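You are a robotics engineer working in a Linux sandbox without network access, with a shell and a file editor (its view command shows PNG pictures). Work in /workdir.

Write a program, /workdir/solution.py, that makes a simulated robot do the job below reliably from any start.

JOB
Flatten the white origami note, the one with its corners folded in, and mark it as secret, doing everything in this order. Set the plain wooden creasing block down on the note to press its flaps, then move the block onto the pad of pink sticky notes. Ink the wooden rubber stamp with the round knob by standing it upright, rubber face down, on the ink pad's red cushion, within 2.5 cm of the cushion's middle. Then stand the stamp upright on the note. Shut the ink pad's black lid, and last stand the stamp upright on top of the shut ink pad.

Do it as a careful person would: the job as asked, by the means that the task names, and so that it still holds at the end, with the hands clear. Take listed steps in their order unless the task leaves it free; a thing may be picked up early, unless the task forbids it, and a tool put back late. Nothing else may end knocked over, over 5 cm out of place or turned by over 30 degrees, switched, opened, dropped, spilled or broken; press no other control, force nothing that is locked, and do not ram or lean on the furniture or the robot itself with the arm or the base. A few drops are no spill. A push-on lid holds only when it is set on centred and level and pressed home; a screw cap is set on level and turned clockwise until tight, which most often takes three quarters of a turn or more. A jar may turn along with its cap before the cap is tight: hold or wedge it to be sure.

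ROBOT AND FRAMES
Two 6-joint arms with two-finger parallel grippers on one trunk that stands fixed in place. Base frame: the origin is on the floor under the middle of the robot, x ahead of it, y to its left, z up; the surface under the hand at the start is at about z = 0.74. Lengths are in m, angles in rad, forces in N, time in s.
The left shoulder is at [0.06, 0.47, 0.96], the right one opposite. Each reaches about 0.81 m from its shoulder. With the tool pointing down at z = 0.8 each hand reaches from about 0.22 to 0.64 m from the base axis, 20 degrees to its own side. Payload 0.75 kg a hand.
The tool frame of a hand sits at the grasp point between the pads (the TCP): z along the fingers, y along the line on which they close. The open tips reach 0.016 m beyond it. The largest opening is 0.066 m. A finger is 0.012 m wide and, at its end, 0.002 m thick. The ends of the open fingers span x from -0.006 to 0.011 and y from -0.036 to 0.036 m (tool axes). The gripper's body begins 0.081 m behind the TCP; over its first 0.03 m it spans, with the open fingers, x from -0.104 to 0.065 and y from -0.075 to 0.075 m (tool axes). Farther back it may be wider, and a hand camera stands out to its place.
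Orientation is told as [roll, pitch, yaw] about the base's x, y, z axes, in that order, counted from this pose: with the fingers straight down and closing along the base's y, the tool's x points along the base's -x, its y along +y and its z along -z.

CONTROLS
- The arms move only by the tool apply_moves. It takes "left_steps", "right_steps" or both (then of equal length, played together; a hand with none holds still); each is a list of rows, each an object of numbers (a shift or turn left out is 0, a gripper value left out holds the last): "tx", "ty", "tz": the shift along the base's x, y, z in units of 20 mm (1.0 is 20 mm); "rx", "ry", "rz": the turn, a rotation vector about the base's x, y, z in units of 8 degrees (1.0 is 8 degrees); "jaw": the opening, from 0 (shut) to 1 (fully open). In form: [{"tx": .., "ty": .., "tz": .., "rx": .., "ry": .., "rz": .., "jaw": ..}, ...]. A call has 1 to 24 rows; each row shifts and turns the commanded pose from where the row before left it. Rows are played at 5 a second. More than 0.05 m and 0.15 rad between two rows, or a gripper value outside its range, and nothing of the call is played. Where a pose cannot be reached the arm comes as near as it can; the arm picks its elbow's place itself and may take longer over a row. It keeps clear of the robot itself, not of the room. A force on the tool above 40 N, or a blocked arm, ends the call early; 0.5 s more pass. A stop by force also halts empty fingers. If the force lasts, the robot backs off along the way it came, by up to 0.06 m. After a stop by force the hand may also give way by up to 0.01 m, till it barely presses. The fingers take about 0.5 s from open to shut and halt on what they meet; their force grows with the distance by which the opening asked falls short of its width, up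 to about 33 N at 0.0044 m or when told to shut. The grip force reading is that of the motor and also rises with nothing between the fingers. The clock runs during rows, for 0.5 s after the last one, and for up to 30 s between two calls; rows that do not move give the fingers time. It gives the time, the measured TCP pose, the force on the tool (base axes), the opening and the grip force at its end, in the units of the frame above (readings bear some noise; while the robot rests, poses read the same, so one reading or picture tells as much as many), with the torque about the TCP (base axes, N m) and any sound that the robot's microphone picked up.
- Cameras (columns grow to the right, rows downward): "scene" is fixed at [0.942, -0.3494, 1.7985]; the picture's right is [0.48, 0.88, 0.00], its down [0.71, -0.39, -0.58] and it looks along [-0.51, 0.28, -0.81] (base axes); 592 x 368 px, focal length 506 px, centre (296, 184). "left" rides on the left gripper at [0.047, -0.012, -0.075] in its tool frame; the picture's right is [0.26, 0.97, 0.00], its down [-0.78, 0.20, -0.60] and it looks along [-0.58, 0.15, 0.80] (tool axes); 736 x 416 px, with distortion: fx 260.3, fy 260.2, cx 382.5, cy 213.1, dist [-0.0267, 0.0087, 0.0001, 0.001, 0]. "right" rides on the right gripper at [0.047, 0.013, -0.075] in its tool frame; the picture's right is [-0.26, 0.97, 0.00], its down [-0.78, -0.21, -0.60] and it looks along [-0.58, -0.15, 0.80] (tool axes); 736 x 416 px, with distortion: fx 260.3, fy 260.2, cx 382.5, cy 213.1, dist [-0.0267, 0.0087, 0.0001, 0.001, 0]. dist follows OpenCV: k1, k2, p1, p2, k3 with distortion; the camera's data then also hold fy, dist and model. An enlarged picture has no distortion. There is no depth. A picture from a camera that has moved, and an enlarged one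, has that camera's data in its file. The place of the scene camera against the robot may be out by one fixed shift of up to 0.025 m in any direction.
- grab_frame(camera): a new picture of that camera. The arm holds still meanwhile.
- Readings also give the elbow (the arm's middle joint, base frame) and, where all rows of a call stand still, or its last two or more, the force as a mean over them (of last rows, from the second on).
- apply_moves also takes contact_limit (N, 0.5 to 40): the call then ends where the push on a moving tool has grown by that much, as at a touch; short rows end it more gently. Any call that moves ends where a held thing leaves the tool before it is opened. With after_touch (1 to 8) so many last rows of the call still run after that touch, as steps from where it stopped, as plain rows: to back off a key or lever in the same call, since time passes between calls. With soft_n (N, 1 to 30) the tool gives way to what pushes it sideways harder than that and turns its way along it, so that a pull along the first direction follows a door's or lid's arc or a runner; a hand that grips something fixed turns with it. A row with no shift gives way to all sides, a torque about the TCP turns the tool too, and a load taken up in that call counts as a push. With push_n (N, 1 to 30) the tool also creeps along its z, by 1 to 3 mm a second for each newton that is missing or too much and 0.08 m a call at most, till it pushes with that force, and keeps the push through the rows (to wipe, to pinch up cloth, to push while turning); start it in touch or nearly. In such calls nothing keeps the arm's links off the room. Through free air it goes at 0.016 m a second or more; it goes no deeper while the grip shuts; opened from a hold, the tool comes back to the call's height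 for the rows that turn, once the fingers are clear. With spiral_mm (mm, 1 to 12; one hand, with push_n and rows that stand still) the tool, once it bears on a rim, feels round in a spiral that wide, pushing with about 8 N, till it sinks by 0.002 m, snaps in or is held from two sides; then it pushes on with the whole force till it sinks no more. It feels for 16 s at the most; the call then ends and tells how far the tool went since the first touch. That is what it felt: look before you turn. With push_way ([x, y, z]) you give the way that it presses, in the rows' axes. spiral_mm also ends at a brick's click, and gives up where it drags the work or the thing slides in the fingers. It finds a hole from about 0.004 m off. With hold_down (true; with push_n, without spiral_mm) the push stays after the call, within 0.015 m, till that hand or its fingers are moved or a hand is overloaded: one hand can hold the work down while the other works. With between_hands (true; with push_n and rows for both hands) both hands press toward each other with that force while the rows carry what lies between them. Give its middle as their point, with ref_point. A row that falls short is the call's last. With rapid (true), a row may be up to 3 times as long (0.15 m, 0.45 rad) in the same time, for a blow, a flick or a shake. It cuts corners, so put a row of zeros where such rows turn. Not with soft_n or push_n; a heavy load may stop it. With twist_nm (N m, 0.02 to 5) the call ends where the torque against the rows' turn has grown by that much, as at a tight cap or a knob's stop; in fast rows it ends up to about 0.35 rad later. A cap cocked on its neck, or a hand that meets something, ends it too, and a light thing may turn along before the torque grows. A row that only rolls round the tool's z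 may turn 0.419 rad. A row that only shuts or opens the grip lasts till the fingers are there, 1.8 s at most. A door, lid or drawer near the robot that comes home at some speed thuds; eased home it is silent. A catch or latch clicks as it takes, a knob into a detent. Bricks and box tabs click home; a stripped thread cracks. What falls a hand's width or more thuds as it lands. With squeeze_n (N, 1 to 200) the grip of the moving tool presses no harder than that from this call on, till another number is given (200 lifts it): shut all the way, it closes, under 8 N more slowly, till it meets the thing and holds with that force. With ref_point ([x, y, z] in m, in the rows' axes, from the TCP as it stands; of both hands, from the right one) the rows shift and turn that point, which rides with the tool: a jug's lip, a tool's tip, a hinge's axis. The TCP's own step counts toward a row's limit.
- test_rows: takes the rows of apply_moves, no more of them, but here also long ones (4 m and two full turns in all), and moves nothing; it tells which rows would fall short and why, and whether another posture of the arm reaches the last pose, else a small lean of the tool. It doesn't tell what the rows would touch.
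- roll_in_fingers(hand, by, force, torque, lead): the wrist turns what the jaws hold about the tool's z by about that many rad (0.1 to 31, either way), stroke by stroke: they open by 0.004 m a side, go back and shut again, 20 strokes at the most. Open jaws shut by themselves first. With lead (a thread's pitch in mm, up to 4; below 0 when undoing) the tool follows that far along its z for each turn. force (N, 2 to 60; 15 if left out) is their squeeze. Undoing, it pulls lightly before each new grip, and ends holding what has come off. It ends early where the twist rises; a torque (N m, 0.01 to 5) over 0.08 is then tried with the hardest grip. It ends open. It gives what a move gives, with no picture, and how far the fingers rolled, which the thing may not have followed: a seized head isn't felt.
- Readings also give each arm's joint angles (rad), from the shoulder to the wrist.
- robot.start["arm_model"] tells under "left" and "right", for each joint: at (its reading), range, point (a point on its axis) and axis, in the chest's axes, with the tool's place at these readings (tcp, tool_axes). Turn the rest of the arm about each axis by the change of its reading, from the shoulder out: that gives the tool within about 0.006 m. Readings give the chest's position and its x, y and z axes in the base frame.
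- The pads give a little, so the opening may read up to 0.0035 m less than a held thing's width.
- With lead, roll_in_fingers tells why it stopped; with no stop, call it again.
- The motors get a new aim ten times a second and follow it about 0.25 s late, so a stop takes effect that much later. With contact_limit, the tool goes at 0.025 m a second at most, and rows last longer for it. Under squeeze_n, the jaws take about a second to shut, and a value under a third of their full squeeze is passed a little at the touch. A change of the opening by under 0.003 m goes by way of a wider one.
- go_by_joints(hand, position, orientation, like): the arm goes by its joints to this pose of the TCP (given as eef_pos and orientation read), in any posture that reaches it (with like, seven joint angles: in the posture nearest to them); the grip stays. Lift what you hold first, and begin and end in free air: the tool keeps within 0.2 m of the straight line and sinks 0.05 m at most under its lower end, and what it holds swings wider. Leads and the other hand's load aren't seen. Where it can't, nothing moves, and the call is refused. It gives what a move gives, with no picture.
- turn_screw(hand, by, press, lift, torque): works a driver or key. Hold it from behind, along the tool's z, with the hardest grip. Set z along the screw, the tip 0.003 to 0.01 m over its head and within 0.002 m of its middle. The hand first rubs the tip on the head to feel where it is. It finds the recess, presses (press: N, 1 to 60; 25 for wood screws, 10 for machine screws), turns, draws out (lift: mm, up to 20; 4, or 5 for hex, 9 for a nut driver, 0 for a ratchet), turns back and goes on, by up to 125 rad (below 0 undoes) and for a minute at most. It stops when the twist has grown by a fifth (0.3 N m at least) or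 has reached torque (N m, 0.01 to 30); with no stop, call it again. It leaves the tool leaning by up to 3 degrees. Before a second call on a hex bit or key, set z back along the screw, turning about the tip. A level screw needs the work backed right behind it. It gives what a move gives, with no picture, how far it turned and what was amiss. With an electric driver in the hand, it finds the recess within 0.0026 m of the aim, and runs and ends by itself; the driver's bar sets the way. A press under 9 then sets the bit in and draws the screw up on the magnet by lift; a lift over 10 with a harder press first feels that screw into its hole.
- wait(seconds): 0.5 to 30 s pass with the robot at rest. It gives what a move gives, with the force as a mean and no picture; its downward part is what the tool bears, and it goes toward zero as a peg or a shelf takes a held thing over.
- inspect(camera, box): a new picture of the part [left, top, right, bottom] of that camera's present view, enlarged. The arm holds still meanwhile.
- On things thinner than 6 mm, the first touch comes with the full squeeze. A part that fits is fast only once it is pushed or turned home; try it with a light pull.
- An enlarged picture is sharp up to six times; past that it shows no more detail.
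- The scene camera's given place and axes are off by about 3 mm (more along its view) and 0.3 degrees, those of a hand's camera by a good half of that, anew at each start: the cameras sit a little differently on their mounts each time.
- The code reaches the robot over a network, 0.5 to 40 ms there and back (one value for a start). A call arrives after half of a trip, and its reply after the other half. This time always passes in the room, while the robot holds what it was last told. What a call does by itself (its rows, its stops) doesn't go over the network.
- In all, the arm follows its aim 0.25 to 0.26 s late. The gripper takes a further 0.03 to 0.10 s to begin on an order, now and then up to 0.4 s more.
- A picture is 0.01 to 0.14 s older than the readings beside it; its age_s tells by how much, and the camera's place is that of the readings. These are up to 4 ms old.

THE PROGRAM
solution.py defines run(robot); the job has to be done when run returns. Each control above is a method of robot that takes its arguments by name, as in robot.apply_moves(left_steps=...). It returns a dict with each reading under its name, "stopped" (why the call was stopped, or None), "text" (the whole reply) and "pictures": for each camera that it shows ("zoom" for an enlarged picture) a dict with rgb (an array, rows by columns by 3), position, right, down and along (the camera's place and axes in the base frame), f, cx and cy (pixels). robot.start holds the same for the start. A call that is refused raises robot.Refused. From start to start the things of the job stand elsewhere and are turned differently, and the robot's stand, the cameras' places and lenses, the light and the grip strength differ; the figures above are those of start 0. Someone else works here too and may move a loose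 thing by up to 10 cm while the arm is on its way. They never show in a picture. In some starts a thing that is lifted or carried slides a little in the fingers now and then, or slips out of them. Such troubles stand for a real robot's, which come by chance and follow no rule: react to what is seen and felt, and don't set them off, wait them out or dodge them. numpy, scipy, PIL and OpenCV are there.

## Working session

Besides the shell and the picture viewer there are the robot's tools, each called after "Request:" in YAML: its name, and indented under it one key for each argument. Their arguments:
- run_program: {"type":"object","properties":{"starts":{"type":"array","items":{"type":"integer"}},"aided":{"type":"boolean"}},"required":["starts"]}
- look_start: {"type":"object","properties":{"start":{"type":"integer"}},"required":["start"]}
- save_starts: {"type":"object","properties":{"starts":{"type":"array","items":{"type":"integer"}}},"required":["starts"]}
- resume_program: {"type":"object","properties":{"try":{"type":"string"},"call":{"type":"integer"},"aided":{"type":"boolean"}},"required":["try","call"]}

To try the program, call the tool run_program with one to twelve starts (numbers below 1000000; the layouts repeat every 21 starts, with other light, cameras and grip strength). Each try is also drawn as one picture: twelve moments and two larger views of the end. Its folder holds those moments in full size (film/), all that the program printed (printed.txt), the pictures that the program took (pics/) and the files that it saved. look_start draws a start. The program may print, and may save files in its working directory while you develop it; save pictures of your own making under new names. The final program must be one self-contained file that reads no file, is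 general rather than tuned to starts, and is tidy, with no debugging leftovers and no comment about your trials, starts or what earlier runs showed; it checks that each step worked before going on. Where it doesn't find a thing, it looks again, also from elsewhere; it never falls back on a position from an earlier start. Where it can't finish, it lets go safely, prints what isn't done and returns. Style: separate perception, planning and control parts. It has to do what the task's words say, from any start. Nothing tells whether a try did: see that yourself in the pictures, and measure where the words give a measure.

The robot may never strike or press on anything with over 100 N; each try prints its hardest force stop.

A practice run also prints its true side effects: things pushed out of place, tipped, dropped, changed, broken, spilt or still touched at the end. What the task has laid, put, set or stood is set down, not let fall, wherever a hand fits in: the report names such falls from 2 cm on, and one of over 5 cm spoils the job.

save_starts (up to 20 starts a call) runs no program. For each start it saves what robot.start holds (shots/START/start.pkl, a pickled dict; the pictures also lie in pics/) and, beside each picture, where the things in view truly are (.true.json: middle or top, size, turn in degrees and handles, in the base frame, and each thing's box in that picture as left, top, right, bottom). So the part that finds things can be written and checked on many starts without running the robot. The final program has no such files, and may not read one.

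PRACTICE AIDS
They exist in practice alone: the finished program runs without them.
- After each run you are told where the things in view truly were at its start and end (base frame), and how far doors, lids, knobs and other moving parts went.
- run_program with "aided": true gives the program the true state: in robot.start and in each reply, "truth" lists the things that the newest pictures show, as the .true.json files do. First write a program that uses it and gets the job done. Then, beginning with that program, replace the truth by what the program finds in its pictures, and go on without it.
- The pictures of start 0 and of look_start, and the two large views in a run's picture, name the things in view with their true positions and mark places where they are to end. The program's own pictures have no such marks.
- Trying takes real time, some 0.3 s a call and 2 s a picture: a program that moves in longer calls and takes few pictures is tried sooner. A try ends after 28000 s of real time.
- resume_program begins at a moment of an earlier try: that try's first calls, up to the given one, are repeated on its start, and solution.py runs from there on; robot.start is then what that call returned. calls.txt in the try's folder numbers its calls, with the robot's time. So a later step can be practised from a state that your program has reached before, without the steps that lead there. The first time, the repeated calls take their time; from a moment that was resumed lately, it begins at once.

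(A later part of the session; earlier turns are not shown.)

```bash
cd /workdir; wc -l src/*; cat build.sh; cat src/e_job.py
```

```text
  330 src/a_geometry.py
  688 src/b_perception.py
  308 src/c_planning.py
  162 src/d_control.py
  304 src/e_job.py
 1792 total
#!/bin/sh
cd /workdir
if [ "$1" = final ]; then cat src/*.py > solution.py; else cat src/*.py dev/hook.py $1 > solution.py; fi
python3 -c "import ast;ast.parse(open('solution.py').read())" && wc -l solution.py


# ======================================================================================
# The job
# ======================================================================================

ATTEMPTS = 8
HELD_OPENING = {STAMP: (0.018, 0.034), BLOCK: (0.017, 0.039)}
PAPER_GAP = 0.002  # things are let go on the note's springy flaps: the note slides from under a hand that presses
MARKING_DEPTH = 0.005  # by which the soft arm aims below the paper, at most, when the stamp leaves its mark
MOST_DRIFT = 0.03  # by which dabbing may shift the note
PLACING_TOLERANCE = {NOTE: 0.045, STICKY: 0.022, PAD: 0.019}


@dataclass
class Load:
    """A thing in a hand, with the tool's pose in its frame and the pose that it was taken from."""
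    arm: Arm
    name: str
    grasp: np.ndarray
    origin: np.ndarray


class Job:
    def __init__(self, robot):
        self.world, self.rig = World(), Rig(robot)
        self.arms = self.rig.arms
        self.eyes, self.planner = Eyes(self.rig, self.world), Planner(self.world, self.arms)
        eye = np.array(robot.start["pictures"]["scene"]["position"])
        self.parking = {side: self.planner.parking(side, eye) for side in self.arms}
        self.load, self.note_drift = None, np.zeros(3)

    def steps(self):
        return [("find the things on the desk", self.survey),
                ("set the block on the note", partial(self.put, BLOCK, NOTE)),
                ("move the block on to the sticky notes", partial(self.put, BLOCK, STICKY)),
                ("ink the stamp", partial(self.put, STAMP, PAD)),
                ("stand the stamp on the note", self.mark_note),
                ("shut the ink pad", self.shut_lid),
                ("stand the stamp on the shut ink pad", partial(self.put, STAMP, PAD, inked=True)),
                ("check that all has stayed in place", self.check_result)]

    def persist(self, step):
        """Carry out a step, starting it afresh after each setback."""
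        for _ in range(ATTEMPTS):
            try:
                self.free_hands()
                return step()
            except Setback as setback:
                print(f"Trying again, as {setback}.")
        raise Impossible("too many attempts went wrong")

    # Steps

    def survey(self):
        """Find the things, and from them the errors of the arms' joints and of the scene camera."""
        self.park()
        scene = self.rig.shoot("scene")
        proofs = [proof for name in THINGS if (proof := self.eyes.seek(scene, name, upright=True))]
        if len(proofs) < 2:
            raise Setback("the scene camera shows too few of the things")
        middle = np.mean([pose[:3, 3] for pose in self.world.poses.values()], axis=0)
        shots = []
        for side, arm in self.arms.items():
            for tool in self.planner.lookouts(side, middle):
                self.travel(arm, tool)
                shots.append(self.rig.shoot(side))
        agreement = self.rig.calibration.fit([scene] + proofs + shots, self.world)
        if min(agreement.values()) < 0.55:
            raise Setback("the cameras do not agree on where the things are")
        self.park()
        self.eyes.cross_check([scene] + shots + [self.rig.shoot(side) for side in self.arms])
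        for name in THINGS:
            if name not in self.world.poses:
                self.find(name)

    def put(self, name, target, inked=False):
        """Set a thing down on a target and let go. An inked stamp is left on the desk on its way only if it must be."""
        for _ in range(4):
            self.eyes.review()
            for thing in (name, target):
                if thing not in self.world.poses:
                    self.find(thing)
            plan = self.planner.transfer(name, target, self.eyes.bare_desk, stopover_cost=40 if inked else 4)
            arm = self.arms[plan.side]
            self.pick(arm, name, plan.grasp)
            self.set_down(self.bring(target, plan.stopover))
            self.rig.call("wait", seconds=1)
            self.find(name, arm)
            if plan.stopover is None:
                self.find(target, arm)
                if self.rests_on(name, target):
                    return
        raise Setback(f"the {name} does not rest on the {target}")

    def mark_note(self):
        self.put(STAMP, NOTE, inked=True)
        if self.world.note_colour != "inked" and norm(self.note_drift) < MOST_DRIFT:
            self.put(STAMP, PAD)
            self.put(STAMP, NOTE, inked=True)
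        if self.world.note_colour != "inked":
            print("Not done: the stamp stands on the note, but no ink shows on the paper.")

    def shut_lid(self):
        self.eyes.review()
        self.eyes.read_lid()
        side = self.push_lid() if self.world.lid_angle > 0 else None
        if not self.eyes.read_lid(side):
            self.park()
            if not self.eyes.read_lid():
                self.find(PAD)
        if self.world.lid_angle > 0:
            raise Setback("the lid is still open")

    def push_lid(self):
        """Push the lid over from behind till it bears the fingers; gives the side of the arm that did it."""
        side, stroke = self.planner.lid_stroke()
        arm, expected = self.arms[side], self.world.poses[PAD]
        self.travel(arm, at_height(stroke[0], TRAVEL_HEIGHT))
        self.find(PAD, arm)
        if differ(self.world.poses[PAD], expected, 0.012, 8 * DEG):
            raise Setback(f"the {PAD} has moved")
        stroke = self.world.poses[PAD] @ inv(expected) @ stroke
        arm.set_opening(0.002, rows=2)
        arm.reach(at_height(stroke[0], TRAVEL_HEIGHT), tolerance=0.004)
        arm.reach(stroke[0], STEADY, tolerance=0.004)
        arm.follow(arm.chain.solve(stroke[1:-1]), GENTLE)
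        arm.lower_till_borne(stroke[-1])
        self.world.lid_angle = 0.0
        self.free_hands()
        return side

    def check_result(self):
        self.park()
        for name, target in ((BLOCK, STICKY), (STAMP, PAD)):
            self.find(name)
            self.find(target)
            if not self.rests_on(name, target):
                self.put(name, target, inked=name == STAMP)

    def rests_on(self, name, target):
        pose = self.world.poses[name]
        return gap(pose, self.world.poses[target]) < PLACING_TOLERANCE[target] and (name == BLOCK or lean(pose) < 10 * DEG)

    # Looking

    def find(self, name, arm=None):
        """Locate a thing: from where the arms are, then with them out of the way, then with them over the desk."""
        if self.eyes.locate(name, arm and arm.side):
            return
        if self.load:
            raise Setback(f"the {name} is out of sight")
        self.park()
        if self.eyes.locate(name):
            return
        last_place = self.world.poses[name][:3, 3] if name in self.world.poses else work_grid(0.1, DESK_Z).mean((0, 1))
        for side in self.arms:
            for tool in self.planner.lookouts(side, last_place):
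                self.travel(self.arms[side], tool)
                if self.eyes.locate(name, side):
                    return
        raise Impossible(f"the {name} is nowhere to be seen")

    # Moving and handling

    def travel(self, arm, tool):
        self.park(but=arm)
        route = self.planner.route(arm.side, tool, self.load and self.load.name)
        arm.follow(route, STEADY if self.load else BRISK)

    def park(self, but=None):
        for side, arm in self.arms.items():
            if arm is not but and differ(arm.tool, self.parking[side], 0.05, 20 * DEG):
                arm.follow(self.planner.route(side, self.parking[side]), BRISK)

    def pick(self, arm, name, grasp):
        """Come down on a thing, looking at it on the way, grip it and lift it."""
        expected = self.world.poses[name]
        self.travel(arm, at_height(expected @ grasp @ shift(0, 0, -0.03), TRAVEL_HEIGHT))
        for rise in (0.035, 0):
            self.find(name, arm)
            if differ(self.world.poses[name], expected, 0.025, 25 * DEG):
                raise Setback(f"the {name} has moved")
            tool = self.world.poses[name] @ grasp
            if gap(arm.tool, tool) > 0.05:
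                self.travel(arm, at_height(tool, TRAVEL_HEIGHT))
            if not rise:
                arm.set_opening(APPROACH_OPENING[name], rows=1)
                arm.reach(shift(0, 0, max(arm.tool[Z, 3] - tool[Z, 3], 0.03)) @ tool, tolerance=0.006)
            arm.reach(shift(0, 0, rise) @ tool, STEADY if rise else GENTLE, tolerance=0.005)
        self.eyes.confirm(self.eyes.view(arm.side), name, NEAR_HAND)
        origin = self.world.poses[name]
        if differ(origin @ grasp, tool, 0.015, 25 * DEG):
            raise Setback(f"the {name} has moved")
        arm.reach(origin @ grasp)
        arm.set_opening(HELD_OPENING[name][1], rows=3)
        self.load = Load(arm, name, grasp, origin)
        arm.grip_rising()
        lifted = hover_over(name, origin, grasp)
        arm.move(at_height(lifted, KNOB_HEIGHT + CARRY_HEIGHT) if name == STAMP else lifted)

    def check_grip(self):
        narrowest, widest = HELD_OPENING[self.load.name]
        if not narrowest < self.load.arm.opening < widest:
            raise Setback(f"the {self.load.name} is not held properly")

    def inspect_load(self):
        load = self.load
        self.check_grip()
        load.grasp = self.eyes.in_hand(load.arm.side, load.name, load.arm.tool, load.grasp)
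        self.world.poses[load.name] = load.arm.tool @ inv(load.grasp)

    def bring(self, target, stopover):
        """Carry the load till it hangs over its goal, whatever has shifted meanwhile; gives that goal."""
        load, side = self.load, self.load.arm.side
        self.inspect_load()
        for _ in range(5):
            if stopover is None:
                goals = goals_on(self.world, load.name, target)
            else:
                goals = stopover[None], np.zeros(1)
            goal = self.planner.goal(side, load.name, load.grasp, goals)
            if goal is None:
                raise Setback(f"the {target} is out of reach with this grip")
            aim, expected = hover_over(load.name, goal, load.grasp), self.world.poses[target]
            self.travel(load.arm, aim)
            self.inspect_load()
            if stopover is None:
                self.find(target, load.arm)
                goal = self.world.poses[target] @ inv(expected) @ goal
            if not differ(hover_over(load.name, goal, load.grasp), aim, 0.01, 8 * DEG):
                return goal
        raise Setback(f"the {load.name} does not come to rest over the {target}")

    def set_down(self, goal):
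        load = self.load
        load.arm.reach(hover_over(load.name, goal, load.grasp), tolerance=0.005)
        if load.name == STAMP and self.world.support(goal[:3, 3])[0] == NOTE and self.world.note_colour != "inked":
            goal = self.imprint(goal)
        self.release(goal)
        self.free_hands()

    def imprint(self, goal):
        """Dab the stamp on the note, a little deeper each time, till the ink shows; gives the pose to leave it in."""
        load = self.load
        for depth in np.arange(0.001, 0.016, 0.002):
            if norm(self.note_drift) > MOST_DRIFT:
                break
            before = self.world.settled(NOTE)
            load.arm.reach(shift(0, 0, 0.013 - depth / 2) @ goal @ load.grasp, tolerance=0.004)
            load.arm.dab(shift(0, 0, -depth) @ goal @ load.grasp)
            self.eyes.locate(NOTE, load.arm.side)
            after = self.world.settled(NOTE)
            if gap(after, before) > 0.04:
                raise Setback(f"the {NOTE} has moved")
            self.note_drift += after[:3, 3] - before[:3, 3]
            goal = after @ inv(before) @ goal
            if self.world.note_colour == "inked":
                return shift(0, 0, min(MARKING_DEPTH - depth, 0)) @ goal
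        return goal

    def release(self, pose):
        """Lower the load to a resting pose and let go of it."""
        load = self.load
        if self.world.support(pose[:3, 3])[0] == NOTE:
            load.arm.let_go_at(shift(0, 0, PAPER_GAP) @ pose @ load.grasp, APPROACH_OPENING[load.name])
        else:
            load.arm.lower_till_borne(pose @ load.grasp)
            load.arm.set_opening(APPROACH_OPENING[load.name])
        self.world.poses[load.name], self.load = pose, None

    def free_hands(self):
        """Put back what is still held, open the hands and raise them clear of the things."""
        load = self.load
        lost = load and load.arm.opening < 0.008
        if lost:
            self.load, self.world.poses[load.name] = None, load.arm.tool @ inv(load.grasp)
            self.world.poses[load.name] = self.world.settled(load.name)
        elif load:
            if gap(load.arm.tool, load.origin @ load.grasp) > 0.01:
                self.travel(load.arm, hover_over(load.name, load.origin, load.grasp))
            self.release(load.origin)
        for arm in self.arms.values():
            if arm.tool[Z, 3] < DESK_Z + TRAVEL_HEIGHT - 0.02:
                arm.follow(arm.chain.solve(np.linspace(arm.tool, at_height(arm.tool, TRAVEL_HEIGHT), 4)), STEADY)
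            if arm.opening < FULL_OPENING - 0.004:
                arm.set_opening(FULL_OPENING, rows=2)
        if lost:
            self.find(load.name, load.arm)


def run(robot):
    job = Job(robot)
    remaining = job.steps()
    try:
        while remaining:
            job.persist(remaining[0][1])
            remaining.pop(0)
    except Impossible as reason:
        print(f"Stopped, as {reason}. Not done: {'; '.join(title for title, _ in remaining)}.")
    try:
        job.persist(job.park)
    except Impossible:
        print("Not done: move the hands clear.")
```

```bash
cd /workdir; cat src/b_perception.py | head -360
```

```text
# ======================================================================================
# Perception
# ======================================================================================

SURE, CONVINCING = 0.75, 0.92  # scores of a sighting
EDGE_DIRECTIONS = 8
FINEST_SCALE = 1700  # pixels per metre at which outlines are fitted, at most
RESTING = (0.02, 0.02, 1e-4, 1e-4, 1e-4, 0.3)  # spread allowed to a pose: three shifts, three turns
NEAR_HAND = (0.01, 0.01, 0.003, 0.01, 0.01, 0.2)
LOOSE = (0.01, 0.01, 0.01, 0.15, 0.15, 0.15)


class View:
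    """A picture without distortion, with its camera's pose (x right, y down, z along the view)."""

    def __init__(self, rgb, focal, centre, pose, robot_parts):
        self.rgb, self.focal, self.centre, self.pose, self.robot_parts = rgb, focal, centre, pose, robot_parts
        self.size = np.array(rgb.shape[1::-1])
        self._reduced = {}

    @classmethod
    def from_picture(cls, picture, robot_parts):
        rgb = np.ascontiguousarray(picture["rgb"], dtype=np.uint8)
        focal, (cx, cy) = picture["f"], (picture["cx"] - 0.5, picture["cy"] - 0.5)
        if picture.get("dist") is not None:
            lens = np.array([[focal, 0, cx], [0, picture.get("fy", focal), cy], [0, 0, 1]])
            ideal = np.array([[focal, 0, cx], [0, focal, cy], [0, 0, 1]])
            rgb = cv2.undistort(rgb, lens, np.array(picture["dist"], float), None, ideal)
        pose = shift(*picture["position"])
        axes = np.array([picture["right"], picture["down"], picture["along"]]).T
        pose[:3, :3] = Rotation.from_matrix(axes).as_matrix()
        return cls(rgb, focal, np.array([cx, cy]), pose, robot_parts)

    @property
    def eye(self):
        return self.pose[:3, 3]

    def local(self, points):
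        return (points - self.eye) @ self.pose[:3, :3]

    def project(self, points):
        local = self.local(points)
        return local[..., :2] / np.maximum(local[..., 2:], 0.005) * self.focal + self.centre

    def frames(self, points, border=3):
        """Whether each point falls within the picture."""
        pixels = self.project(points)
        return ((pixels > border) & (pixels < self.size - 1 - border)).all(-1) & (self.local(points)[..., Z] > 0.02)

    def shows(self, points, solids):
        """Whether each point is in the picture and hidden neither by the robot nor by the solids."""
        shown = self.frames(points)
        if len(points):
            rays = (points - self.eye) / norm(points - self.eye, axis=1, keepdims=True)
            for solid in self.robot_parts + solids:
                offset = solid.middle - self.eye
                if offset @ offset - max((rays @ offset).max(), 0) ** 2 < solid.radius ** 2:
                    shown &= ~solid.hides(self.eye, points)
        return shown

    def on_level(self, pixel, height):
        ray = self.pose[:3, :3] @ np.append((pixel - self.centre) / self.focal, 1)
        return self.eye + ray * (height - self.eye[Z]) / min(ray[Z], -0.02)

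    def scale(self, point):
        """Pixels per metre at a point."""
        return self.focal / max(self.local(point)[Z], 0.08)

    def suited_to(self, point):
        """This view, reduced if it shows the point in more detail than is of use."""
        factor = int(np.ceil(self.scale(point) / FINEST_SCALE))
        if factor == 1:
            return self
        if factor not in self._reduced:
            width, height = self.size // factor
            rgb = cv2.resize(self.rgb[:height * factor, :width * factor].astype(np.float32), (width, height),
                             interpolation=cv2.INTER_AREA)
            self._reduced[factor] = View(rgb, self.focal / factor, (self.centre + 0.5) / factor - 0.5, None, None)
        view = self._reduced[factor]
        view.pose, view.robot_parts = self.pose, self.robot_parts
        return view

    @cached_property
    def smooth(self):
        return cv2.GaussianBlur(self.rgb.astype(np.float32), (0, 0), 0.8)

    @cached_property
    def colours(self):
        """For each colour, how well each pixel fits it (0 to 1). Hue is used as glare leaves it unchanged."""
        red, green, blue = cv2.split(self.smooth)
        hue = (green - blue) / (np.maximum(red - np.minimum(green, blue), 0) + 4)
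        depth = (red - np.minimum(green, blue)) / (red + 8)
        on_desk = (depth > 0.4) & (red > 40) & (hue > 0.15) & (hue < 0.4)
        desk_hue = float(np.clip(np.median(hue[on_desk]), 0.22, 0.35)) if on_desk.mean() > 0.05 else 0.29
        lit, yellow = ramp(red, 10, 25), np.maximum(ramp(hue, 0.7, 0.82), ramp(hue + depth / 2, 0.9, 1))
        return {
            "wood": ramp(hue, desk_hue + 0.02, desk_hue + 0.17) * (1 - yellow) * ramp(depth, 0.05, 0.2) * lit,
            "pink": ramp(hue, 0.2, 0) * ramp(depth, 0.07, 0.15) * ramp(depth, 0.58, 0.45) * ramp(red, 30, 60),
            "red": ramp(hue, 0.18, 0.07) * ramp(depth, 0.3, 0.5) * lit,
            "inked": ramp(hue, 0.16, 0.06) * ramp(depth, 0.12, 0.25) * lit,
            "white": ramp(depth, 0.25, 0.03) * ramp(green, 70, 140),
            "black": ramp(red - blue, 24, 7) * ramp(green, 110, 50) * ramp(depth, 0.5, 0.3),
            "desk": ramp(abs(hue - desk_hue), 0.16, 0.1) * ramp(depth, 0.1, 0.2) * lit,
            "blue": ramp((blue - red) / (blue + 20), 0.15, 0.35),
            "yellow": yellow * ramp(depth, 0.4, 0.6) * lit,
        }

    @cached_property
    def edges(self):
        """Strength of the colour edge across each of several directions."""
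        shade = np.log(self.smooth + 12)
        dx, dy = cv2.Sobel(shade, -1, 1, 0, scale=0.125), cv2.Sobel(shade, -1, 0, 1, scale=0.125)
        angles = np.arange(EDGE_DIRECTIONS, dtype=np.float32) * np.float32(np.pi / EDGE_DIRECTIONS)
        across = np.array([norm(np.cos(a) * dx + np.sin(a) * dy, axis=2) for a in angles])
        strength = np.maximum(across - np.roll(across, EDGE_DIRECTIONS // 2, 0) - 0.01, 0)
        return strength / (strength + 0.06)

    def colour_at(self, colour, pixels):
        pixels = np.ascontiguousarray(pixels, np.float32)
        return cv2.remap(self.colours[colour], pixels, None, cv2.INTER_LINEAR, borderMode=cv2.BORDER_REPLICATE)

    def edge_at(self, normals, pixels):
        """Edge strength across each normal, at the row of pixels that belongs to it."""
        direction = np.round(np.arctan2(normals[:, Y], normals[:, X]) / np.pi * EDGE_DIRECTIONS) % EDGE_DIRECTIONS
        pixels = np.clip(pixels, 0, self.size - 1).astype(np.float32)
        pixels[..., Y] += direction[:, None] * self.size[Y]
        return cv2.remap(self.edges.reshape(-1, self.size[X]), pixels, None, cv2.INTER_LINEAR)


@dataclass
class Sighting:
    pose: np.ndarray
    support: float  # share of the outline in view that lies on edges
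    fill: float  # how well the colour inside the outline fits
    shown: float  # share of the outline that is in view

    @property
    def score(self):
        return self.support * ramp(self.fill, 0.1, 0.3) * ramp(self.shown, 0.12, 0.32) + 0.1 * self.fill * self.shown

    @property
    def sure(self):
        return self.score > SURE


@dataclass
class Matches:
    """Outline points (in the shape's frame) with the edges found for them."""
    points: np.ndarray
    normals: np.ndarray
    targets: np.ndarray
    weights: np.ndarray
    fill: float
    shown: float

    def misses(self, view, pose):
        return ((self.targets - view.project(carry(pose, self.points))) * self.normals).sum(1)

    def support(self, view, pose):
        if len(self.points) < 8:
            return 0.0
        return float(np.mean(ramp(abs(self.misses(view, pose)), 2.2, 1.2) * self.weights))


def outline(view, shape, pose, count=90):
    """For each layer of a shape: its colour, points of its outline, and their outward normals in the picture."""
    eye = carry(inv(pose), view.eye)
    rims = []
    for _, solids in shape:
        rims.append([])
        for solid in solids:
            pixels = view.project(carry(pose, solid.corners))
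            order = cv2.convexHull(pixels.astype(np.float32), returnPoints=False)[:, 0]
            order = np.append(order, order[0])
            sides = np.diff(pixels[order], axis=0)
            lengths = norm(sides, axis=1) + 1e-9
            normals = sides[:, ::-1] * [1, -1] / lengths[:, None]
            corners = solid.corners[order]
            walk = np.append(0, np.cumsum(np.minimum(norm(np.diff(corners, axis=0), axis=1),
                                                     lengths / view.scale(carry(pose, solid.middle)))))
            rims[-1].append((corners, walk, normals, (normals * pixels[order[:-1]]).sum(1)))
    spacing = sum(rim[1][-1] for layer in rims for rim in layer) / count
    layers = []
    for (colour, solids), layer in zip(shape, rims):
        found = []
        for corners, walk, normals, _ in layer:
            marks = np.arange(spacing / 2, walk[-1], spacing)
            points = np.column_stack([np.interp(marks, walk, column) for column in corners.T])
            outward = normals[np.searchsorted(walk, marks) - 1]
            beside = view.project(carry(pose, points)) + 1.5 * outward
            free = np.all([(beside @ other.T - offsets).max(1) > 0 for _, _, other, offsets in layer], axis=0)
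            found.append(np.hstack([points, outward])[free])
        found = np.vstack(found)
        for other in (solid for _, others in shape if others is not solids for solid in others):
            found = found[~other.hides(eye, found[:, :3])]
        if len(found):
            layers.append((colour, found[:, :3], found[:, 3:]))
    return layers


def match_edges(view, shape, pose, solids, reach, count=120):
    """Seek, within so many pixels across the outline, the edge at which the shape's colour ends."""
    offsets = np.arange(-reach - 3, reach + 3.1, 0.5)
    rows, fills, total = [np.zeros((0, 8))], [np.zeros(1)], 1
    for colour, points, normals in outline(view, shape, pose, count):
        total += len(points)
        shown = view.shows(carry(pose, points), solids)
        if not shown.any():
            continue
        points, normals = points[shown], normals[shown]
        lines = view.project(carry(pose, points))[:, None] + normals[:, None] * offsets[:, None]
        means = cv2.blur(view.colour_at(colour, lines), (5, 1))
        inside, outside, lines = means[:, 2:-10], means[:, 10:-2], lines[:, 6:-6]
        evidence = inside - outside + view.edge_at(normals, lines)
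        best = np.arange(len(points)), np.argmax(evidence - 0.25 * (offsets[6:-6] / reach) ** 2, axis=1)
        rows.append(np.column_stack([points, normals, lines[best], ramp(evidence[best], 0.2, 0.5)]))
        fills.append(inside[:, inside.shape[1] // 2 - 1])
    rows = np.vstack(rows)
    return Matches(rows[:, :3], rows[:, 3:5], rows[:, 5:7], rows[:, 7], float(np.concatenate(fills).mean()),
                   len(rows) / total)


def refine(view, shape, pose, solids, spread, anchor=None, reaches=(7, 5, 4, 3, 3), count=120):
    """Pull a shape's outline on to the picture's edges. The pose may change by `spread` in the anchor's frame."""
    anchor = shift(*pose[:3, 3]) if anchor is None else anchor
    from_anchor, step = inv(anchor) @ pose, np.zeros(6)
    stiffness = np.diag(4 / np.square(spread))
    for reach in reaches:
        matches = match_edges(view, shape, pose, solids, reach, count)
        if len(matches.points) < 8:
            return Sighting(pose, 0, 0, matches.shown)
        for _ in range(2):
            points = carry(pose, matches.points)
            local = view.local(points)
            along = -(matches.normals * local[:, :2]).sum(1) / local[:, Z]
            pull = np.column_stack([matches.normals, along]) * view.focal / local[:, 2:]
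            pull = pull @ view.pose[:3, :3].T @ anchor[:3, :3]
            slopes = np.hstack([pull, np.cross(carry(inv(anchor), points) - step[:3], pull)])
            misses = matches.misses(view, pose)
            weighted = slopes.T * matches.weights / (1 + (3 * misses / reach) ** 2)
            step += np.linalg.solve(weighted @ slopes + stiffness, weighted @ misses - stiffness @ step)
            pose = anchor @ twist(step) @ from_anchor
    matches = match_edges(view, shape, pose, solids, 4, count)
    return Sighting(pose, matches.support(view, pose), matches.fill, matches.shown)


def outline_evidence(view, colour, pixels, normals, probe):
    """How well an outline fits, for each column of pixels at which its points may lie."""
    across = (normals[:, None] * probe).astype(np.float32)
    inside, outside = view.colour_at(colour, pixels - across), view.colour_at(colour, pixels + across)
    return (inside - outside + view.edge_at(normals, pixels) * (0.4 + 0.4 * inside)).sum(0)


def slide_outline(view, shape, pose, radius, stride, count=60):
    """Slide an outline over the picture by up to so many pixels; gives the best score and its shift."""
    steps = np.arange(-(radius // stride), radius // stride + 1) * stride
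    shifts = np.array(np.meshgrid(steps, steps), np.float32).reshape(2, -1).T
    scores, total = np.zeros(len(shifts)), 1
    for colour, points, normals in outline(view, shape, pose, count):
        pixels = view.project(carry(pose, points)).astype(np.float32)[:, None] + shifts
        scores += outline_evidence(view, colour, pixels, normals, stride + 0.5)
        total += len(points)
    return scores.max() / total, shifts[scores.argmax()]


def best_resting_fit(view, guesses, solids, radius, spread, keep=3):
    """The best fit near any of the guesses, each a shape and a pose that may be off by `radius` on its level."""
    view = view.suited_to(guesses[0][1][:3, 3])
    ranked = []
    for shape, pose in guesses:
        origin = pose[:3, 3]
        span = radius * view.scale(origin)
        score, pixels = slide_outline(view, shape, pose, span, max(1.5, span / 16))
        moved = view.on_level(view.project(origin) + pixels, origin[Z]) - origin
        ranked.append((score, shape, shift(*moved) @ pose))
    ranked.sort(key=lambda entry: -entry[0])
    return max((refine(view, shape, pose, solids, spread) for _, shape, pose in ranked[:keep]),
               key=lambda sighting: sighting.score)


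def track(view, world, name, spread=RESTING, pose=None):
    """Look for a thing close to where it is thought to be."""
    pose = world.settled(name) if pose is None else pose
    shape, solids = world.shape(name), world.solids(without=(name, NOTE))
    unmoved = refine(view.suited_to(pose[:3, 3]), shape, pose, solids, spread)
    if unmoved.score > CONVINCING:
        return unmoved
    guesses = [(shape, spun(pose, angle * DEG)) for angle in (0, -10, 10, -20, 20)]
    return max(unmoved, best_resting_fit(view, guesses, solids, 0.02, spread, keep=2), key=lambda s: s.score)


def work_grid(spacing, height):
    xs, ys = (np.arange(low, high, spacing) for low, high in WORK_AREA)
    return np.stack(np.broadcast_arrays(xs[:, None], ys, height), axis=-1)


# For each thing: telling colour, width of its patch, how far the patch may lie from the origin, step of turn.
SEARCH = {NOTE: ("white", 0.09, 0.07, 6), PAD: ("red", 0.04, 0.07, 12), STICKY: ("pink", 0.05, 0.04, 12),
          STAMP: ("wood", 0.03, 0.035, 15), BLOCK: ("wood", 0.03, 0.035, 12)}
SYMMETRY = {STICKY: 90, STAMP: 180}
FARTHEST_MOVE = 0.17  # from where a thing was last seen


def colour_patches(view, world, name, count=6):
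    """Places in the work area where the view shows a patch of a thing's colour."""
    colour, width, radius, _ = SEARCH[name]
    spacing = 0.004
    grid = work_grid(spacing, DESK_Z + 0.012)
    pixels, framed = view.project(grid), view.frames(grid)
    if name in world.poses:
        framed &= norm(grid - world.poses[name][:3, 3], axis=2) < FARTHEST_MOVE + radius
    if name in (PAD, STICKY) and NOTE in world.poses:
        framed &= NOTE_SHEET.distance(carry(inv(world.poses[NOTE]), grid) * [1, 1, 0]) > 0.001
    tint, blur = view.colour_at(colour, pixels) * framed, width / spacing / 3
    heat = cv2.GaussianBlur(tint, (0, 0), blur)
    if colour == "wood":
        wide = cv2.getStructuringElement(cv2.MORPH_ELLIPSE, (int(0.075 / spacing) | 1,) * 2)
        heat -= cv2.morphologyEx(heat, cv2.MORPH_OPEN, wide)
    places = []
    while len(places) < count and heat.max() > 0.15:
        place = grid[np.unravel_index(heat.argmax(), heat.shape)]
        heat[norm(grid - place, axis=2) < 1.3 * radius] = 0
        places.append(shift(*place))
    return places


def plausible(view, world, name, pose):
    """Whether a wooden thing can be at a pose: clear of the other one, and wood-coloured to its middle."""
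    other = {STAMP: BLOCK, BLOCK: STAMP}.get(name)
    if other is None:
        return True
    core = np.vstack([(solid.corners + solid.middle) / 2 for solid in solids_of(SHAPES[name], pose)])
    core = core[view.shows(core, world.solids(without=(name, NOTE)))]
    return (len(core) > 0 and view.colour_at("wood", view.project(core)[None]).mean() > 0.25
            and (other not in world.poses or gap(world.poses[other], pose) > 0.03))


def search_at(view, world, name, place, spread=RESTING, toppled=False):
    """Look for a thing, turned any way, around a place."""
    _, _, radius, step = SEARCH[name]
    angles = np.arange(0, 360 if toppled else SYMMETRY.get(name, 360), step) * DEG
    level = world.support(place[:3, 3])[1] if name in (STAMP, BLOCK) else DESK_Z
    guesses = [(world.shape(name), shift(*place[:2, 3], level) @ turn(Z, angle) @ rest)
               for angle in angles for rest in resting_poses(name, toppled)]
    found = best_resting_fit(view, guesses, world.solids(without=(name, NOTE)), radius, spread)
    if 0.4 < found.score < CONVINCING:
        found = track(view, world, name, spread, found.pose)
    return found if plausible(view, world, name, found.pose) else replace(found, support=found.support / 2)


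def search(view, world, name, spread=RESTING, toppled=False):
    """Sightings of a thing anywhere in the work area, the likeliest first."""
    found = []
    for place in colour_patches(view, world, name):
        found.append(search_at(view, world, name, place, spread, toppled))
        if found[-1].score > 0.97 and name not in (STAMP, BLOCK):
            break
    return sorted(found, key=lambda sighting: -sighting.score)
```

```bash
cd /workdir; cat src/b_perception.py | tail -n +361
```

```text
def consensus(views, world, name):
    """The pose of a thing on which most views agree; None unless two of them do."""
    solids = world.solids(without=(name, NOTE))

    def votes(pose):
        found = [refine(view.suited_to(pose[:3, 3]), world.shape(name), pose, solids, RESTING) for view in views]
        return sum(sighting.score for sighting in found if sighting.sure and gap(sighting.pose, pose) < 0.012)

    rated = [(votes(world.poses[name]), world.poses[name])] if name in world.poses else [(0, None)]
    if rated[0][0] < 2.5:
        rated += [(votes(sighting.pose), sighting.pose) for view in views
                  for sighting in search(view, world, name)[:2] if sighting.sure]
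    most, pose = max(rated, key=lambda entry: entry[0])
    return pose if most > 2 * SURE else None


def find_in_hand(view, world, name, tool, grasp):
    """Look for a held thing; `grasp` is the tool's pose in the thing's frame as last known."""
    view = view.suited_to(carry(tool, [0, 0, 0.02]))
    shape, ranked = world.shape(name), []
    swings = np.arange(-90, 91, 7.5) if name == STAMP else np.arange(-30, 31, 7.5)
    for swing, roll, slide in product(swings, (0,) if name == STAMP else (-12, 0, 12), (0, 0.005, 0.01)):
        pose = tool @ shift(0, 0, slide) @ turn(Y, swing * DEG) @ turn(X, roll * DEG) @ inv(grasp)
        matches = match_edges(view, shape, pose, [], 5, 70)
        ranked.append((matches.weights.sum() * matches.fill / 70 - 0.001 * abs(swing), pose))
    ranked.sort(key=lambda entry: -entry[0])
    spread = (0.006, 0.0015, 0.006, 0.05 if name == STAMP else 0.2, 0.3, 0.1)
    guesses = [tool @ inv(grasp)] + [pose for _, pose in ranked[:4]]
    return max((refine(view, shape, pose, [], spread, tool, (9, 7, 5, 4, 3, 3)) for pose in guesses),
               key=lambda sighting: sighting.score)


def pot_evidence(view, feet):
    """For each foot point, how clearly the view shows the rim and the sides of a pencil pot standing there."""
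    toward = np.arctan2(*(view.eye - feet)[:, 1::-1].T)[:, None]
    rim, front = np.linspace(0, 2 * np.pi, 20, endpoint=False), np.linspace(-1.1, 1.1, 5)
    side = np.arccos(np.minimum(POT_RADIUS / norm((view.eye - feet)[:, :2], axis=1), 1))[:, None]
    angles = toward + np.hstack([np.tile(np.r_[rim, front], (len(feet), 1)), side * np.repeat([-1, 1], 4)])
    heights = POT_HEIGHT * np.r_[np.ones(20), np.zeros(5), np.tile([0.2, 0.4, 0.6, 0.8], 2)]
    around = np.stack([np.cos(angles), np.sin(angles), np.zeros_like(angles)], axis=-1)
    points = feet[:, None] + (POT_RADIUS - 0.001) * around + heights[:, None] * [0, 0, 1]
    tangents = np.cross([0, 0, 1], around)
    tangents[:, 25:] = 0, 0, 1
    pixels = view.project(points).reshape(-1, 2)
    normals = (view.project(points + 0.001 * tangents).reshape(-1, 2) - pixels)[:, ::-1] * [1, -1]
    direction = np.round(np.arctan2(normals[:, Y], normals[:, X]) / np.pi * EDGE_DIRECTIONS).astype(int)
    slack = 2 * int(0.002 * view.scale(feet.mean(0))) + 3
    edges = np.array([cv2.GaussianBlur(cv2.dilate(layer, np.ones((slack, slack))), (3, 3), 0) for layer in view.edges])
    edges -= 0.5 * np.roll(edges, EDGE_DIRECTIONS // 2, 0)
    column, row = np.clip(np.round(pixels), 0, view.size - 1).astype(int).T
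    strength = np.minimum(edges[direction % EDGE_DIRECTIONS, row, column], 0.35).reshape(angles.shape) / 0.35
    shown = view.shows(feet + [0, 0, POT_HEIGHT], []) * view.frames(points).mean(1)
    return (strength * view.frames(points)).mean(1) * (shown > 0), shown


def find_pencil_pot(views, world):
    """The pose of the one tall obstacle on the desk; None if there is none."""
    feet = work_grid(0.005, DESK_Z).reshape(-1, 3)
    for pose in world.poses.values():
        feet = feet[norm(feet[:, :2] - pose[:2, 3], axis=1) > 0.045]
    strength, shown = np.sum([pot_evidence(view, feet) for view in views], axis=0)
    scores = (strength + 0.2) / (shown + 1)
    return shift(*feet[scores.argmax()]) if scores.max() > 0.3 else None


def seen_through(view, points):
    """Whether the view shows none of the pencils' colours at each point or close around it."""
    width = 2 * int(0.008 * view.scale(points.mean(0))) + 1
    vivid = cv2.blur(np.max([view.colours[colour] for colour in ("red", "yellow", "blue")], axis=0), (width, width))
    column, row = np.clip(np.round(view.project(points)), 0, view.size - 1).astype(int).T
    return view.shows(points, []) & (vivid[row, column] < 0.04)


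def pot_solids(views, pose):
    """The pot, and the room taken by every way of leaning out of it that no view rules out for a pencil."""
    heights = np.append(np.linspace(POT_HEIGHT, PENCIL_HEIGHT - 0.03, 8), PENCIL_HEIGHT)
    pencil = np.column_stack([0.49 * heights - 0.023, np.zeros_like(heights), heights])
    pencils = spread_over(pose @ turn(Z, np.arange(0, 360, 10) * DEG), pencil)
    painted = pencils[:, :-1].reshape(-1, 3)
    possible = np.all([seen_through(view, painted).reshape(len(pencils), -1).mean(1) < 0.6 for view in views], axis=0)
    possible |= np.roll(possible, 1) | np.roll(possible, -1) | ~possible.any()
    ends = pencils[possible][:, [0, -1]].reshape(-1, 1, 3)
    return [lathe(((POT_RADIUS, 0), (POT_RADIUS, POT_HEIGHT)), 12).moved(pose),
            Convex((ends + slab(0.008, 0.008, -0.004, 0.004).corners).reshape(-1, 3))]


@dataclass
class Shot:
    """A picture as it was taken: the camera's name, its pose by the readings, and both arms' state."""
    camera: str
    view: View
    read_pose: np.ndarray
    postures: dict
    openings: dict


class Calibration:
    """The zero errors of the arms' joints and the error in the scene camera's pose."""
    JOINT_SPREAD = np.array([2, 1, 1.5, 4, 4, 4]) * DEG
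    SCENE_SPREAD = np.array([0.015, 0.015, 0.015, 0.005, 0.005, 0.005])
    PLAY = np.array([0.0015, 0.0015, 0.0015, 0.004, 0.004, 0.004])

    def __init__(self, chains):
        self.chains = chains
        self.offsets = {side: np.zeros(6) for side in chains}
        self.scene_error = np.zeros(6)
        self.doubt = 0.025

    def correction(self, side, posture):
        """Takes a pose on a hand from where it is read to where it is."""
        true, read = self.chains[side].tool([posture + self.offsets[side], posture])
        return true @ inv(read)

    def camera_pose(self, shot):
        if shot.camera == "scene":
            return shot.read_pose @ twist(self.scene_error)
        return self.correction(shot.camera, shot.postures[shot.camera]) @ shot.read_pose

    def view(self, shot):
        """The shot's view, with the camera and the robot where they truly are."""
        shot.view.pose = self.camera_pose(shot)
        shot.view.robot_parts = []
        for side, chain in self.chains.items():
            solids = chain.solids(shot.postures[side] + self.offsets[side], shot.openings[side])
            own = side == shot.camera
            shot.view.robot_parts += [solid.grown(0.002 if own else self.doubt) for solid in solids]
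        return shot.view

    def fit(self, shots, world):
        """Adjust the errors and the things' poses till all pictures agree; gives each arm's agreement."""
        for side in self.chains:
            own = [shot for shot in shots if shot.camera == side]
            rated = []
            for offsets in [self._offsets_from(shot, world) for shot in own]:
                self.offsets[side] = offsets
                rated.append((np.mean([self._agreement(shot, world) for shot in own]), offsets))
            self.offsets[side] = max(rated, key=lambda entry: entry[0])[1]
        for reach in (12, 8, 5, 3):
            self._adjust(shots, world, reach)
        self.doubt = 0.008
        return {side: np.mean([self._agreement(shot, world) for shot in shots if shot.camera == side])
                for side in self.chains}

    @staticmethod
    def _layout(view, world):
        """All things before a camera, as one shape in the base frame."""
        return [(colour, [solid.moved(pose) for solid in solids]) for name, pose in world.poses.items()
                if view.frames(pose[:3, 3], border=-150) for colour, solids in world.shape(name)]

    def _agreement(self, shot, world):
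        view = self.view(shot)
        layout = self._layout(view, world)
        if not layout:
            return 0.0
        found = refine(view, layout, np.eye(4), [], self.PLAY * 2, view.pose, (8, 5, 3), 300)
        return found.support * ramp(found.fill, 0.1, 0.4)

    def _offsets_from(self, shot, world):
        """Joint errors that make one hand picture agree with the layout."""
        side, posture = shot.camera, shot.postures[shot.camera]
        self.offsets[side] = np.zeros(6)
        view, tool = self.view(shot), self.chains[side].tool(posture)
        layout = self._layout(view, world)
        if not layout:
            return np.zeros(6)
        wrist = tool @ shift(0, 0, -self.chains[side].hand)
        swing, roll = np.arange(-12, 12.1, 1) * DEG, np.arange(-16, 16.1, 1) * DEG
        poses = (wrist @ turn(Z, roll[:, None, None]) @ turn(X, swing[:, None]) @ turn(Y, swing) @ inv(wrist))
        poses = poses.reshape(-1, 4, 4)
        scores = np.zeros(len(poses))
        for colour, points, normals in outline(view, layout, np.eye(4), 160):
            scores += outline_evidence(view, colour, view.project(spread_over(poses, points)).swapaxes(0, 1), normals, 4)
        guesses = []
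        for _ in range(4):
            guesses.append(poses[scores.argmax()])
            scores[abs(poses - guesses[-1])[:, :3, :3].max((1, 2)) < 3.5 * DEG] = -np.inf
        found = max((refine(view, layout, pose, [], LOOSE, tool, (14, 11, 8, 6, 4, 3), 300) for pose in guesses),
                    key=lambda sighting: sighting.support * sighting.shown * sighting.fill)
        offsets = self.chains[side].solve(inv(found.pose) @ tool) - posture
        return np.clip(offsets, -4 * self.JOINT_SPREAD, 4 * self.JOINT_SPREAD)

    def _adjust(self, shots, world, reach):
        """One round of a joint least-squares fit to the edges within so many pixels of the outlines."""
        sides, poses = list(self.chains), dict(world.poses)
        matched = []
        for shot in shots:
            view, seen = self.view(shot), {}
            for name, pose in poses.items():
                if view.frames(pose[:3, 3], border=-150):
                    matches = match_edges(view, world.shape(name), pose, world.solids(without=(name, NOTE)), reach, 60)
                    if matches.fill > 0.2 and matches.weights.sum() > 0.5 * len(matches.weights) + 3:
                        seen[name] = matches
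            matched.append(seen)

        def misses(values):
            errors = values[3 * len(poses):].reshape(-1, 6)
            for (name, pose), (x, y, yaw) in zip(poses.items(), values.reshape(-1, 3)):
                world.poses[name] = shift(x, y, 0) @ pose @ turn(Z, yaw)
            self.scene_error, self.offsets = errors[0].copy(), dict(zip(sides, errors[1:3].copy()))
            rows = [errors[0] / self.SCENE_SPREAD, errors[1:3] / self.JOINT_SPREAD, errors[3:] / self.PLAY]
            for shot, seen, play in zip(shots, matched, errors[3:]):
                shot.view.pose = self.camera_pose(shot) @ twist(play * (shot.camera != "scene"))
                for name, matches in seen.items():
                    pixels = matches.misses(shot.view, world.poses[name])
                    rows.append(matches.weights * np.arcsinh(4 * pixels / reach) * reach / 8)
            return np.concatenate([row.ravel() for row in rows])

        start = np.concatenate([np.zeros(3 * len(poses)), self.scene_error, *self.offsets.values(),
                                np.zeros(6 * len(shots))])
        misses(least_squares(misses, start, x_scale=0.01, max_nfev=3).x)


ZOOM_FIELD = {NOTE: 0.32, PAD: 0.2, STICKY: 0.14, STAMP: 0.14, BLOCK: 0.14, POT: 0.22}
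LID_ANGLES = np.r_[0, 30:181:10] * DEG


class Eyes:
    """Keeps the world in step with what the cameras show."""

    def __init__(self, rig, world):
        self.shoot, self.calibration, self.world = rig.shoot, rig.calibration, world

    def view(self, camera):
        return self.calibration.view(self.shoot(camera))

    def zoom(self, shot, name, pose):
        """An enlarged picture of a thing's place in a shot."""
        view, middle = self.calibration.view(shot), carry(pose, [0, 0, 0.025])
        height = np.clip(view.scale(middle) * ZOOM_FIELD[name], view.size[Y] / 6, view.size[Y])
        half = view.size * height / view.size[Y] / 2
        centre = np.clip(view.project(middle), half, view.size - half)
        return self.shoot(shot.camera, np.append(centre - half, centre + half))

    def confirm(self, view, name, spread=RESTING):
        """Whether the view shows a thing about where it should be; if so, its pose is brought up to date."""
        if name not in self.world.poses:
            return False
        sighting = track(view, self.world, name, spread)
        if sighting.sure:
            self.world.poses[name] = sighting.pose
        return sighting.sure

    def seek(self, shot, name, upright=False):
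        """Search a shot for a thing and check the likely places enlarged. Gives the enlargement that shows it."""
        spread = RESTING if shot.camera == "scene" else NEAR_HAND
        lies = (False, True) if name in (BLOCK, STAMP) and not upright else (False,)
        best, pose, proof = SURE, None, None
        for candidate in search(self.calibration.view(shot), self.world, name, spread)[:4]:
            if best < CONVINCING and candidate.score > 0.25:
                closer = self.zoom(shot, name, candidate.pose)
                for toppled in lies:
                    found = search_at(self.calibration.view(closer), self.world, name, candidate.pose, spread, toppled)
                    if found.score - 0.08 * toppled > best and (found.shown > 0.55 or found.score > 0.95):
                        best, pose, proof = found.score - 0.08 * toppled, found.pose, closer
                    if best > 1:
                        break
        if proof:
            self.world.poses[name] = pose
        return proof

    def cross_check(self, shots):
        """Find the pencil pot and what is still missing; the wooden things, easily mistaken, need two witnesses."""
        views = [self.calibration.view(shot) for shot in shots]
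        pot = find_pencil_pot(views, self.world)
        if pot is not None:
            closer = self.calibration.view(self.zoom(self.shoot("scene"), POT, pot @ shift(0, 0, 0.08)))
            self.world.clutter = pot_solids(views + [closer], pot)
        for name in [name for name in THINGS if name in (STAMP, BLOCK) or name not in self.world.poses]:
            self.world.poses[name] = consensus(views, self.world, name)
            if self.world.poses[name] is None:
                del self.world.poses[name]

    def locate(self, name, side=None):
        """Find a thing, first by a hand's camera if one is near. False if no camera shows it from where it stands."""
        if name == NOTE and name in self.world.poses:
            self.read_note_colour()
        near = self.shoot(side) if side else None
        if near and self.confirm(self.calibration.view(near), name, NEAR_HAND):
            return True
        scene = self.shoot("scene")
        known = self.world.poses.get(name)
        found = (known is not None and self.confirm(self.calibration.view(self.zoom(scene, name, known)), name)
                 or self.seek(scene, name) or near and self.seek(near, name)
                 or known is not None and name == PAD and self.read_lid(side))
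        if found and near:
            self.confirm(self.calibration.view(near), name, NEAR_HAND)
        return bool(found)

    def review(self):
        """Find again whatever the scene camera no longer shows at its place."""
        view = self.view("scene")
        for name, pose in list(self.world.poses.items()):
            seen = refine(view, self.world.shape(name), pose, self.world.solids(without=(name, NOTE)), RESTING)
            if seen.shown > 0.4 and (not seen.sure or gap(seen.pose, pose) > 0.008):
                self.locate(name)

    def in_hand(self, side, name, tool, grasp):
        """The tool's pose in the frame of the thing that it holds."""
        sighting = find_in_hand(self.view(side), self.world, name, tool, grasp)
        return inv(sighting.pose) @ tool if sighting.sure else grasp

    def read_lid(self, side=None):
        """Bring the lid's angle up to date; False if it cannot be seen."""
        pose, solids = self.world.settled(PAD), self.world.solids(without=(PAD, NOTE))
        shots = [self.zoom(self.shoot("scene"), PAD, pose)] + ([self.shoot(side)] if side else [])
        views = [self.calibration.view(shot).suited_to(pose[:3, 3]) for shot in shots]
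        scores = np.array([[refine(view, pad_shape(angle), pose, solids, NEAR_HAND, reaches=(14, 10, 7, 5, 3)).score
                            for view in views] for angle in LID_ANGLES])
        best = (scores.mean(1) + 0.05 * np.isclose(LID_ANGLES, self.world.lid_angle)).argmax()
        if scores[best].max() > SURE:
            self.world.lid_angle = LID_ANGLES[best]
        return scores[best].max() > SURE

    def read_note_colour(self):
        """See whether the note has taken the ink's colour."""
        view, spots = self.view("scene"), carry(self.world.poses[NOTE], NOTE_SHEET.skin(0.02))
        spots = spots[view.shows(spots, self.world.solids(without=(NOTE,)))]
        if len(spots) > 10:
            self.world.note_colour = max(("white", "inked"),
                                         key=lambda colour: view.colour_at(colour, view.project(spots)[None]).sum())

    def bare_desk(self, spots):
        """For each spot, the share of its surroundings that the scene camera shows as bare desk."""
        view = self.view("scene")
        around = spots[:, None] + [(x, y, 0) for x, y in product(np.linspace(-0.05, 0.05, 7), repeat=2)]
        return (view.colour_at("desk", view.project(around)) * view.frames(around)).mean(1)
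```

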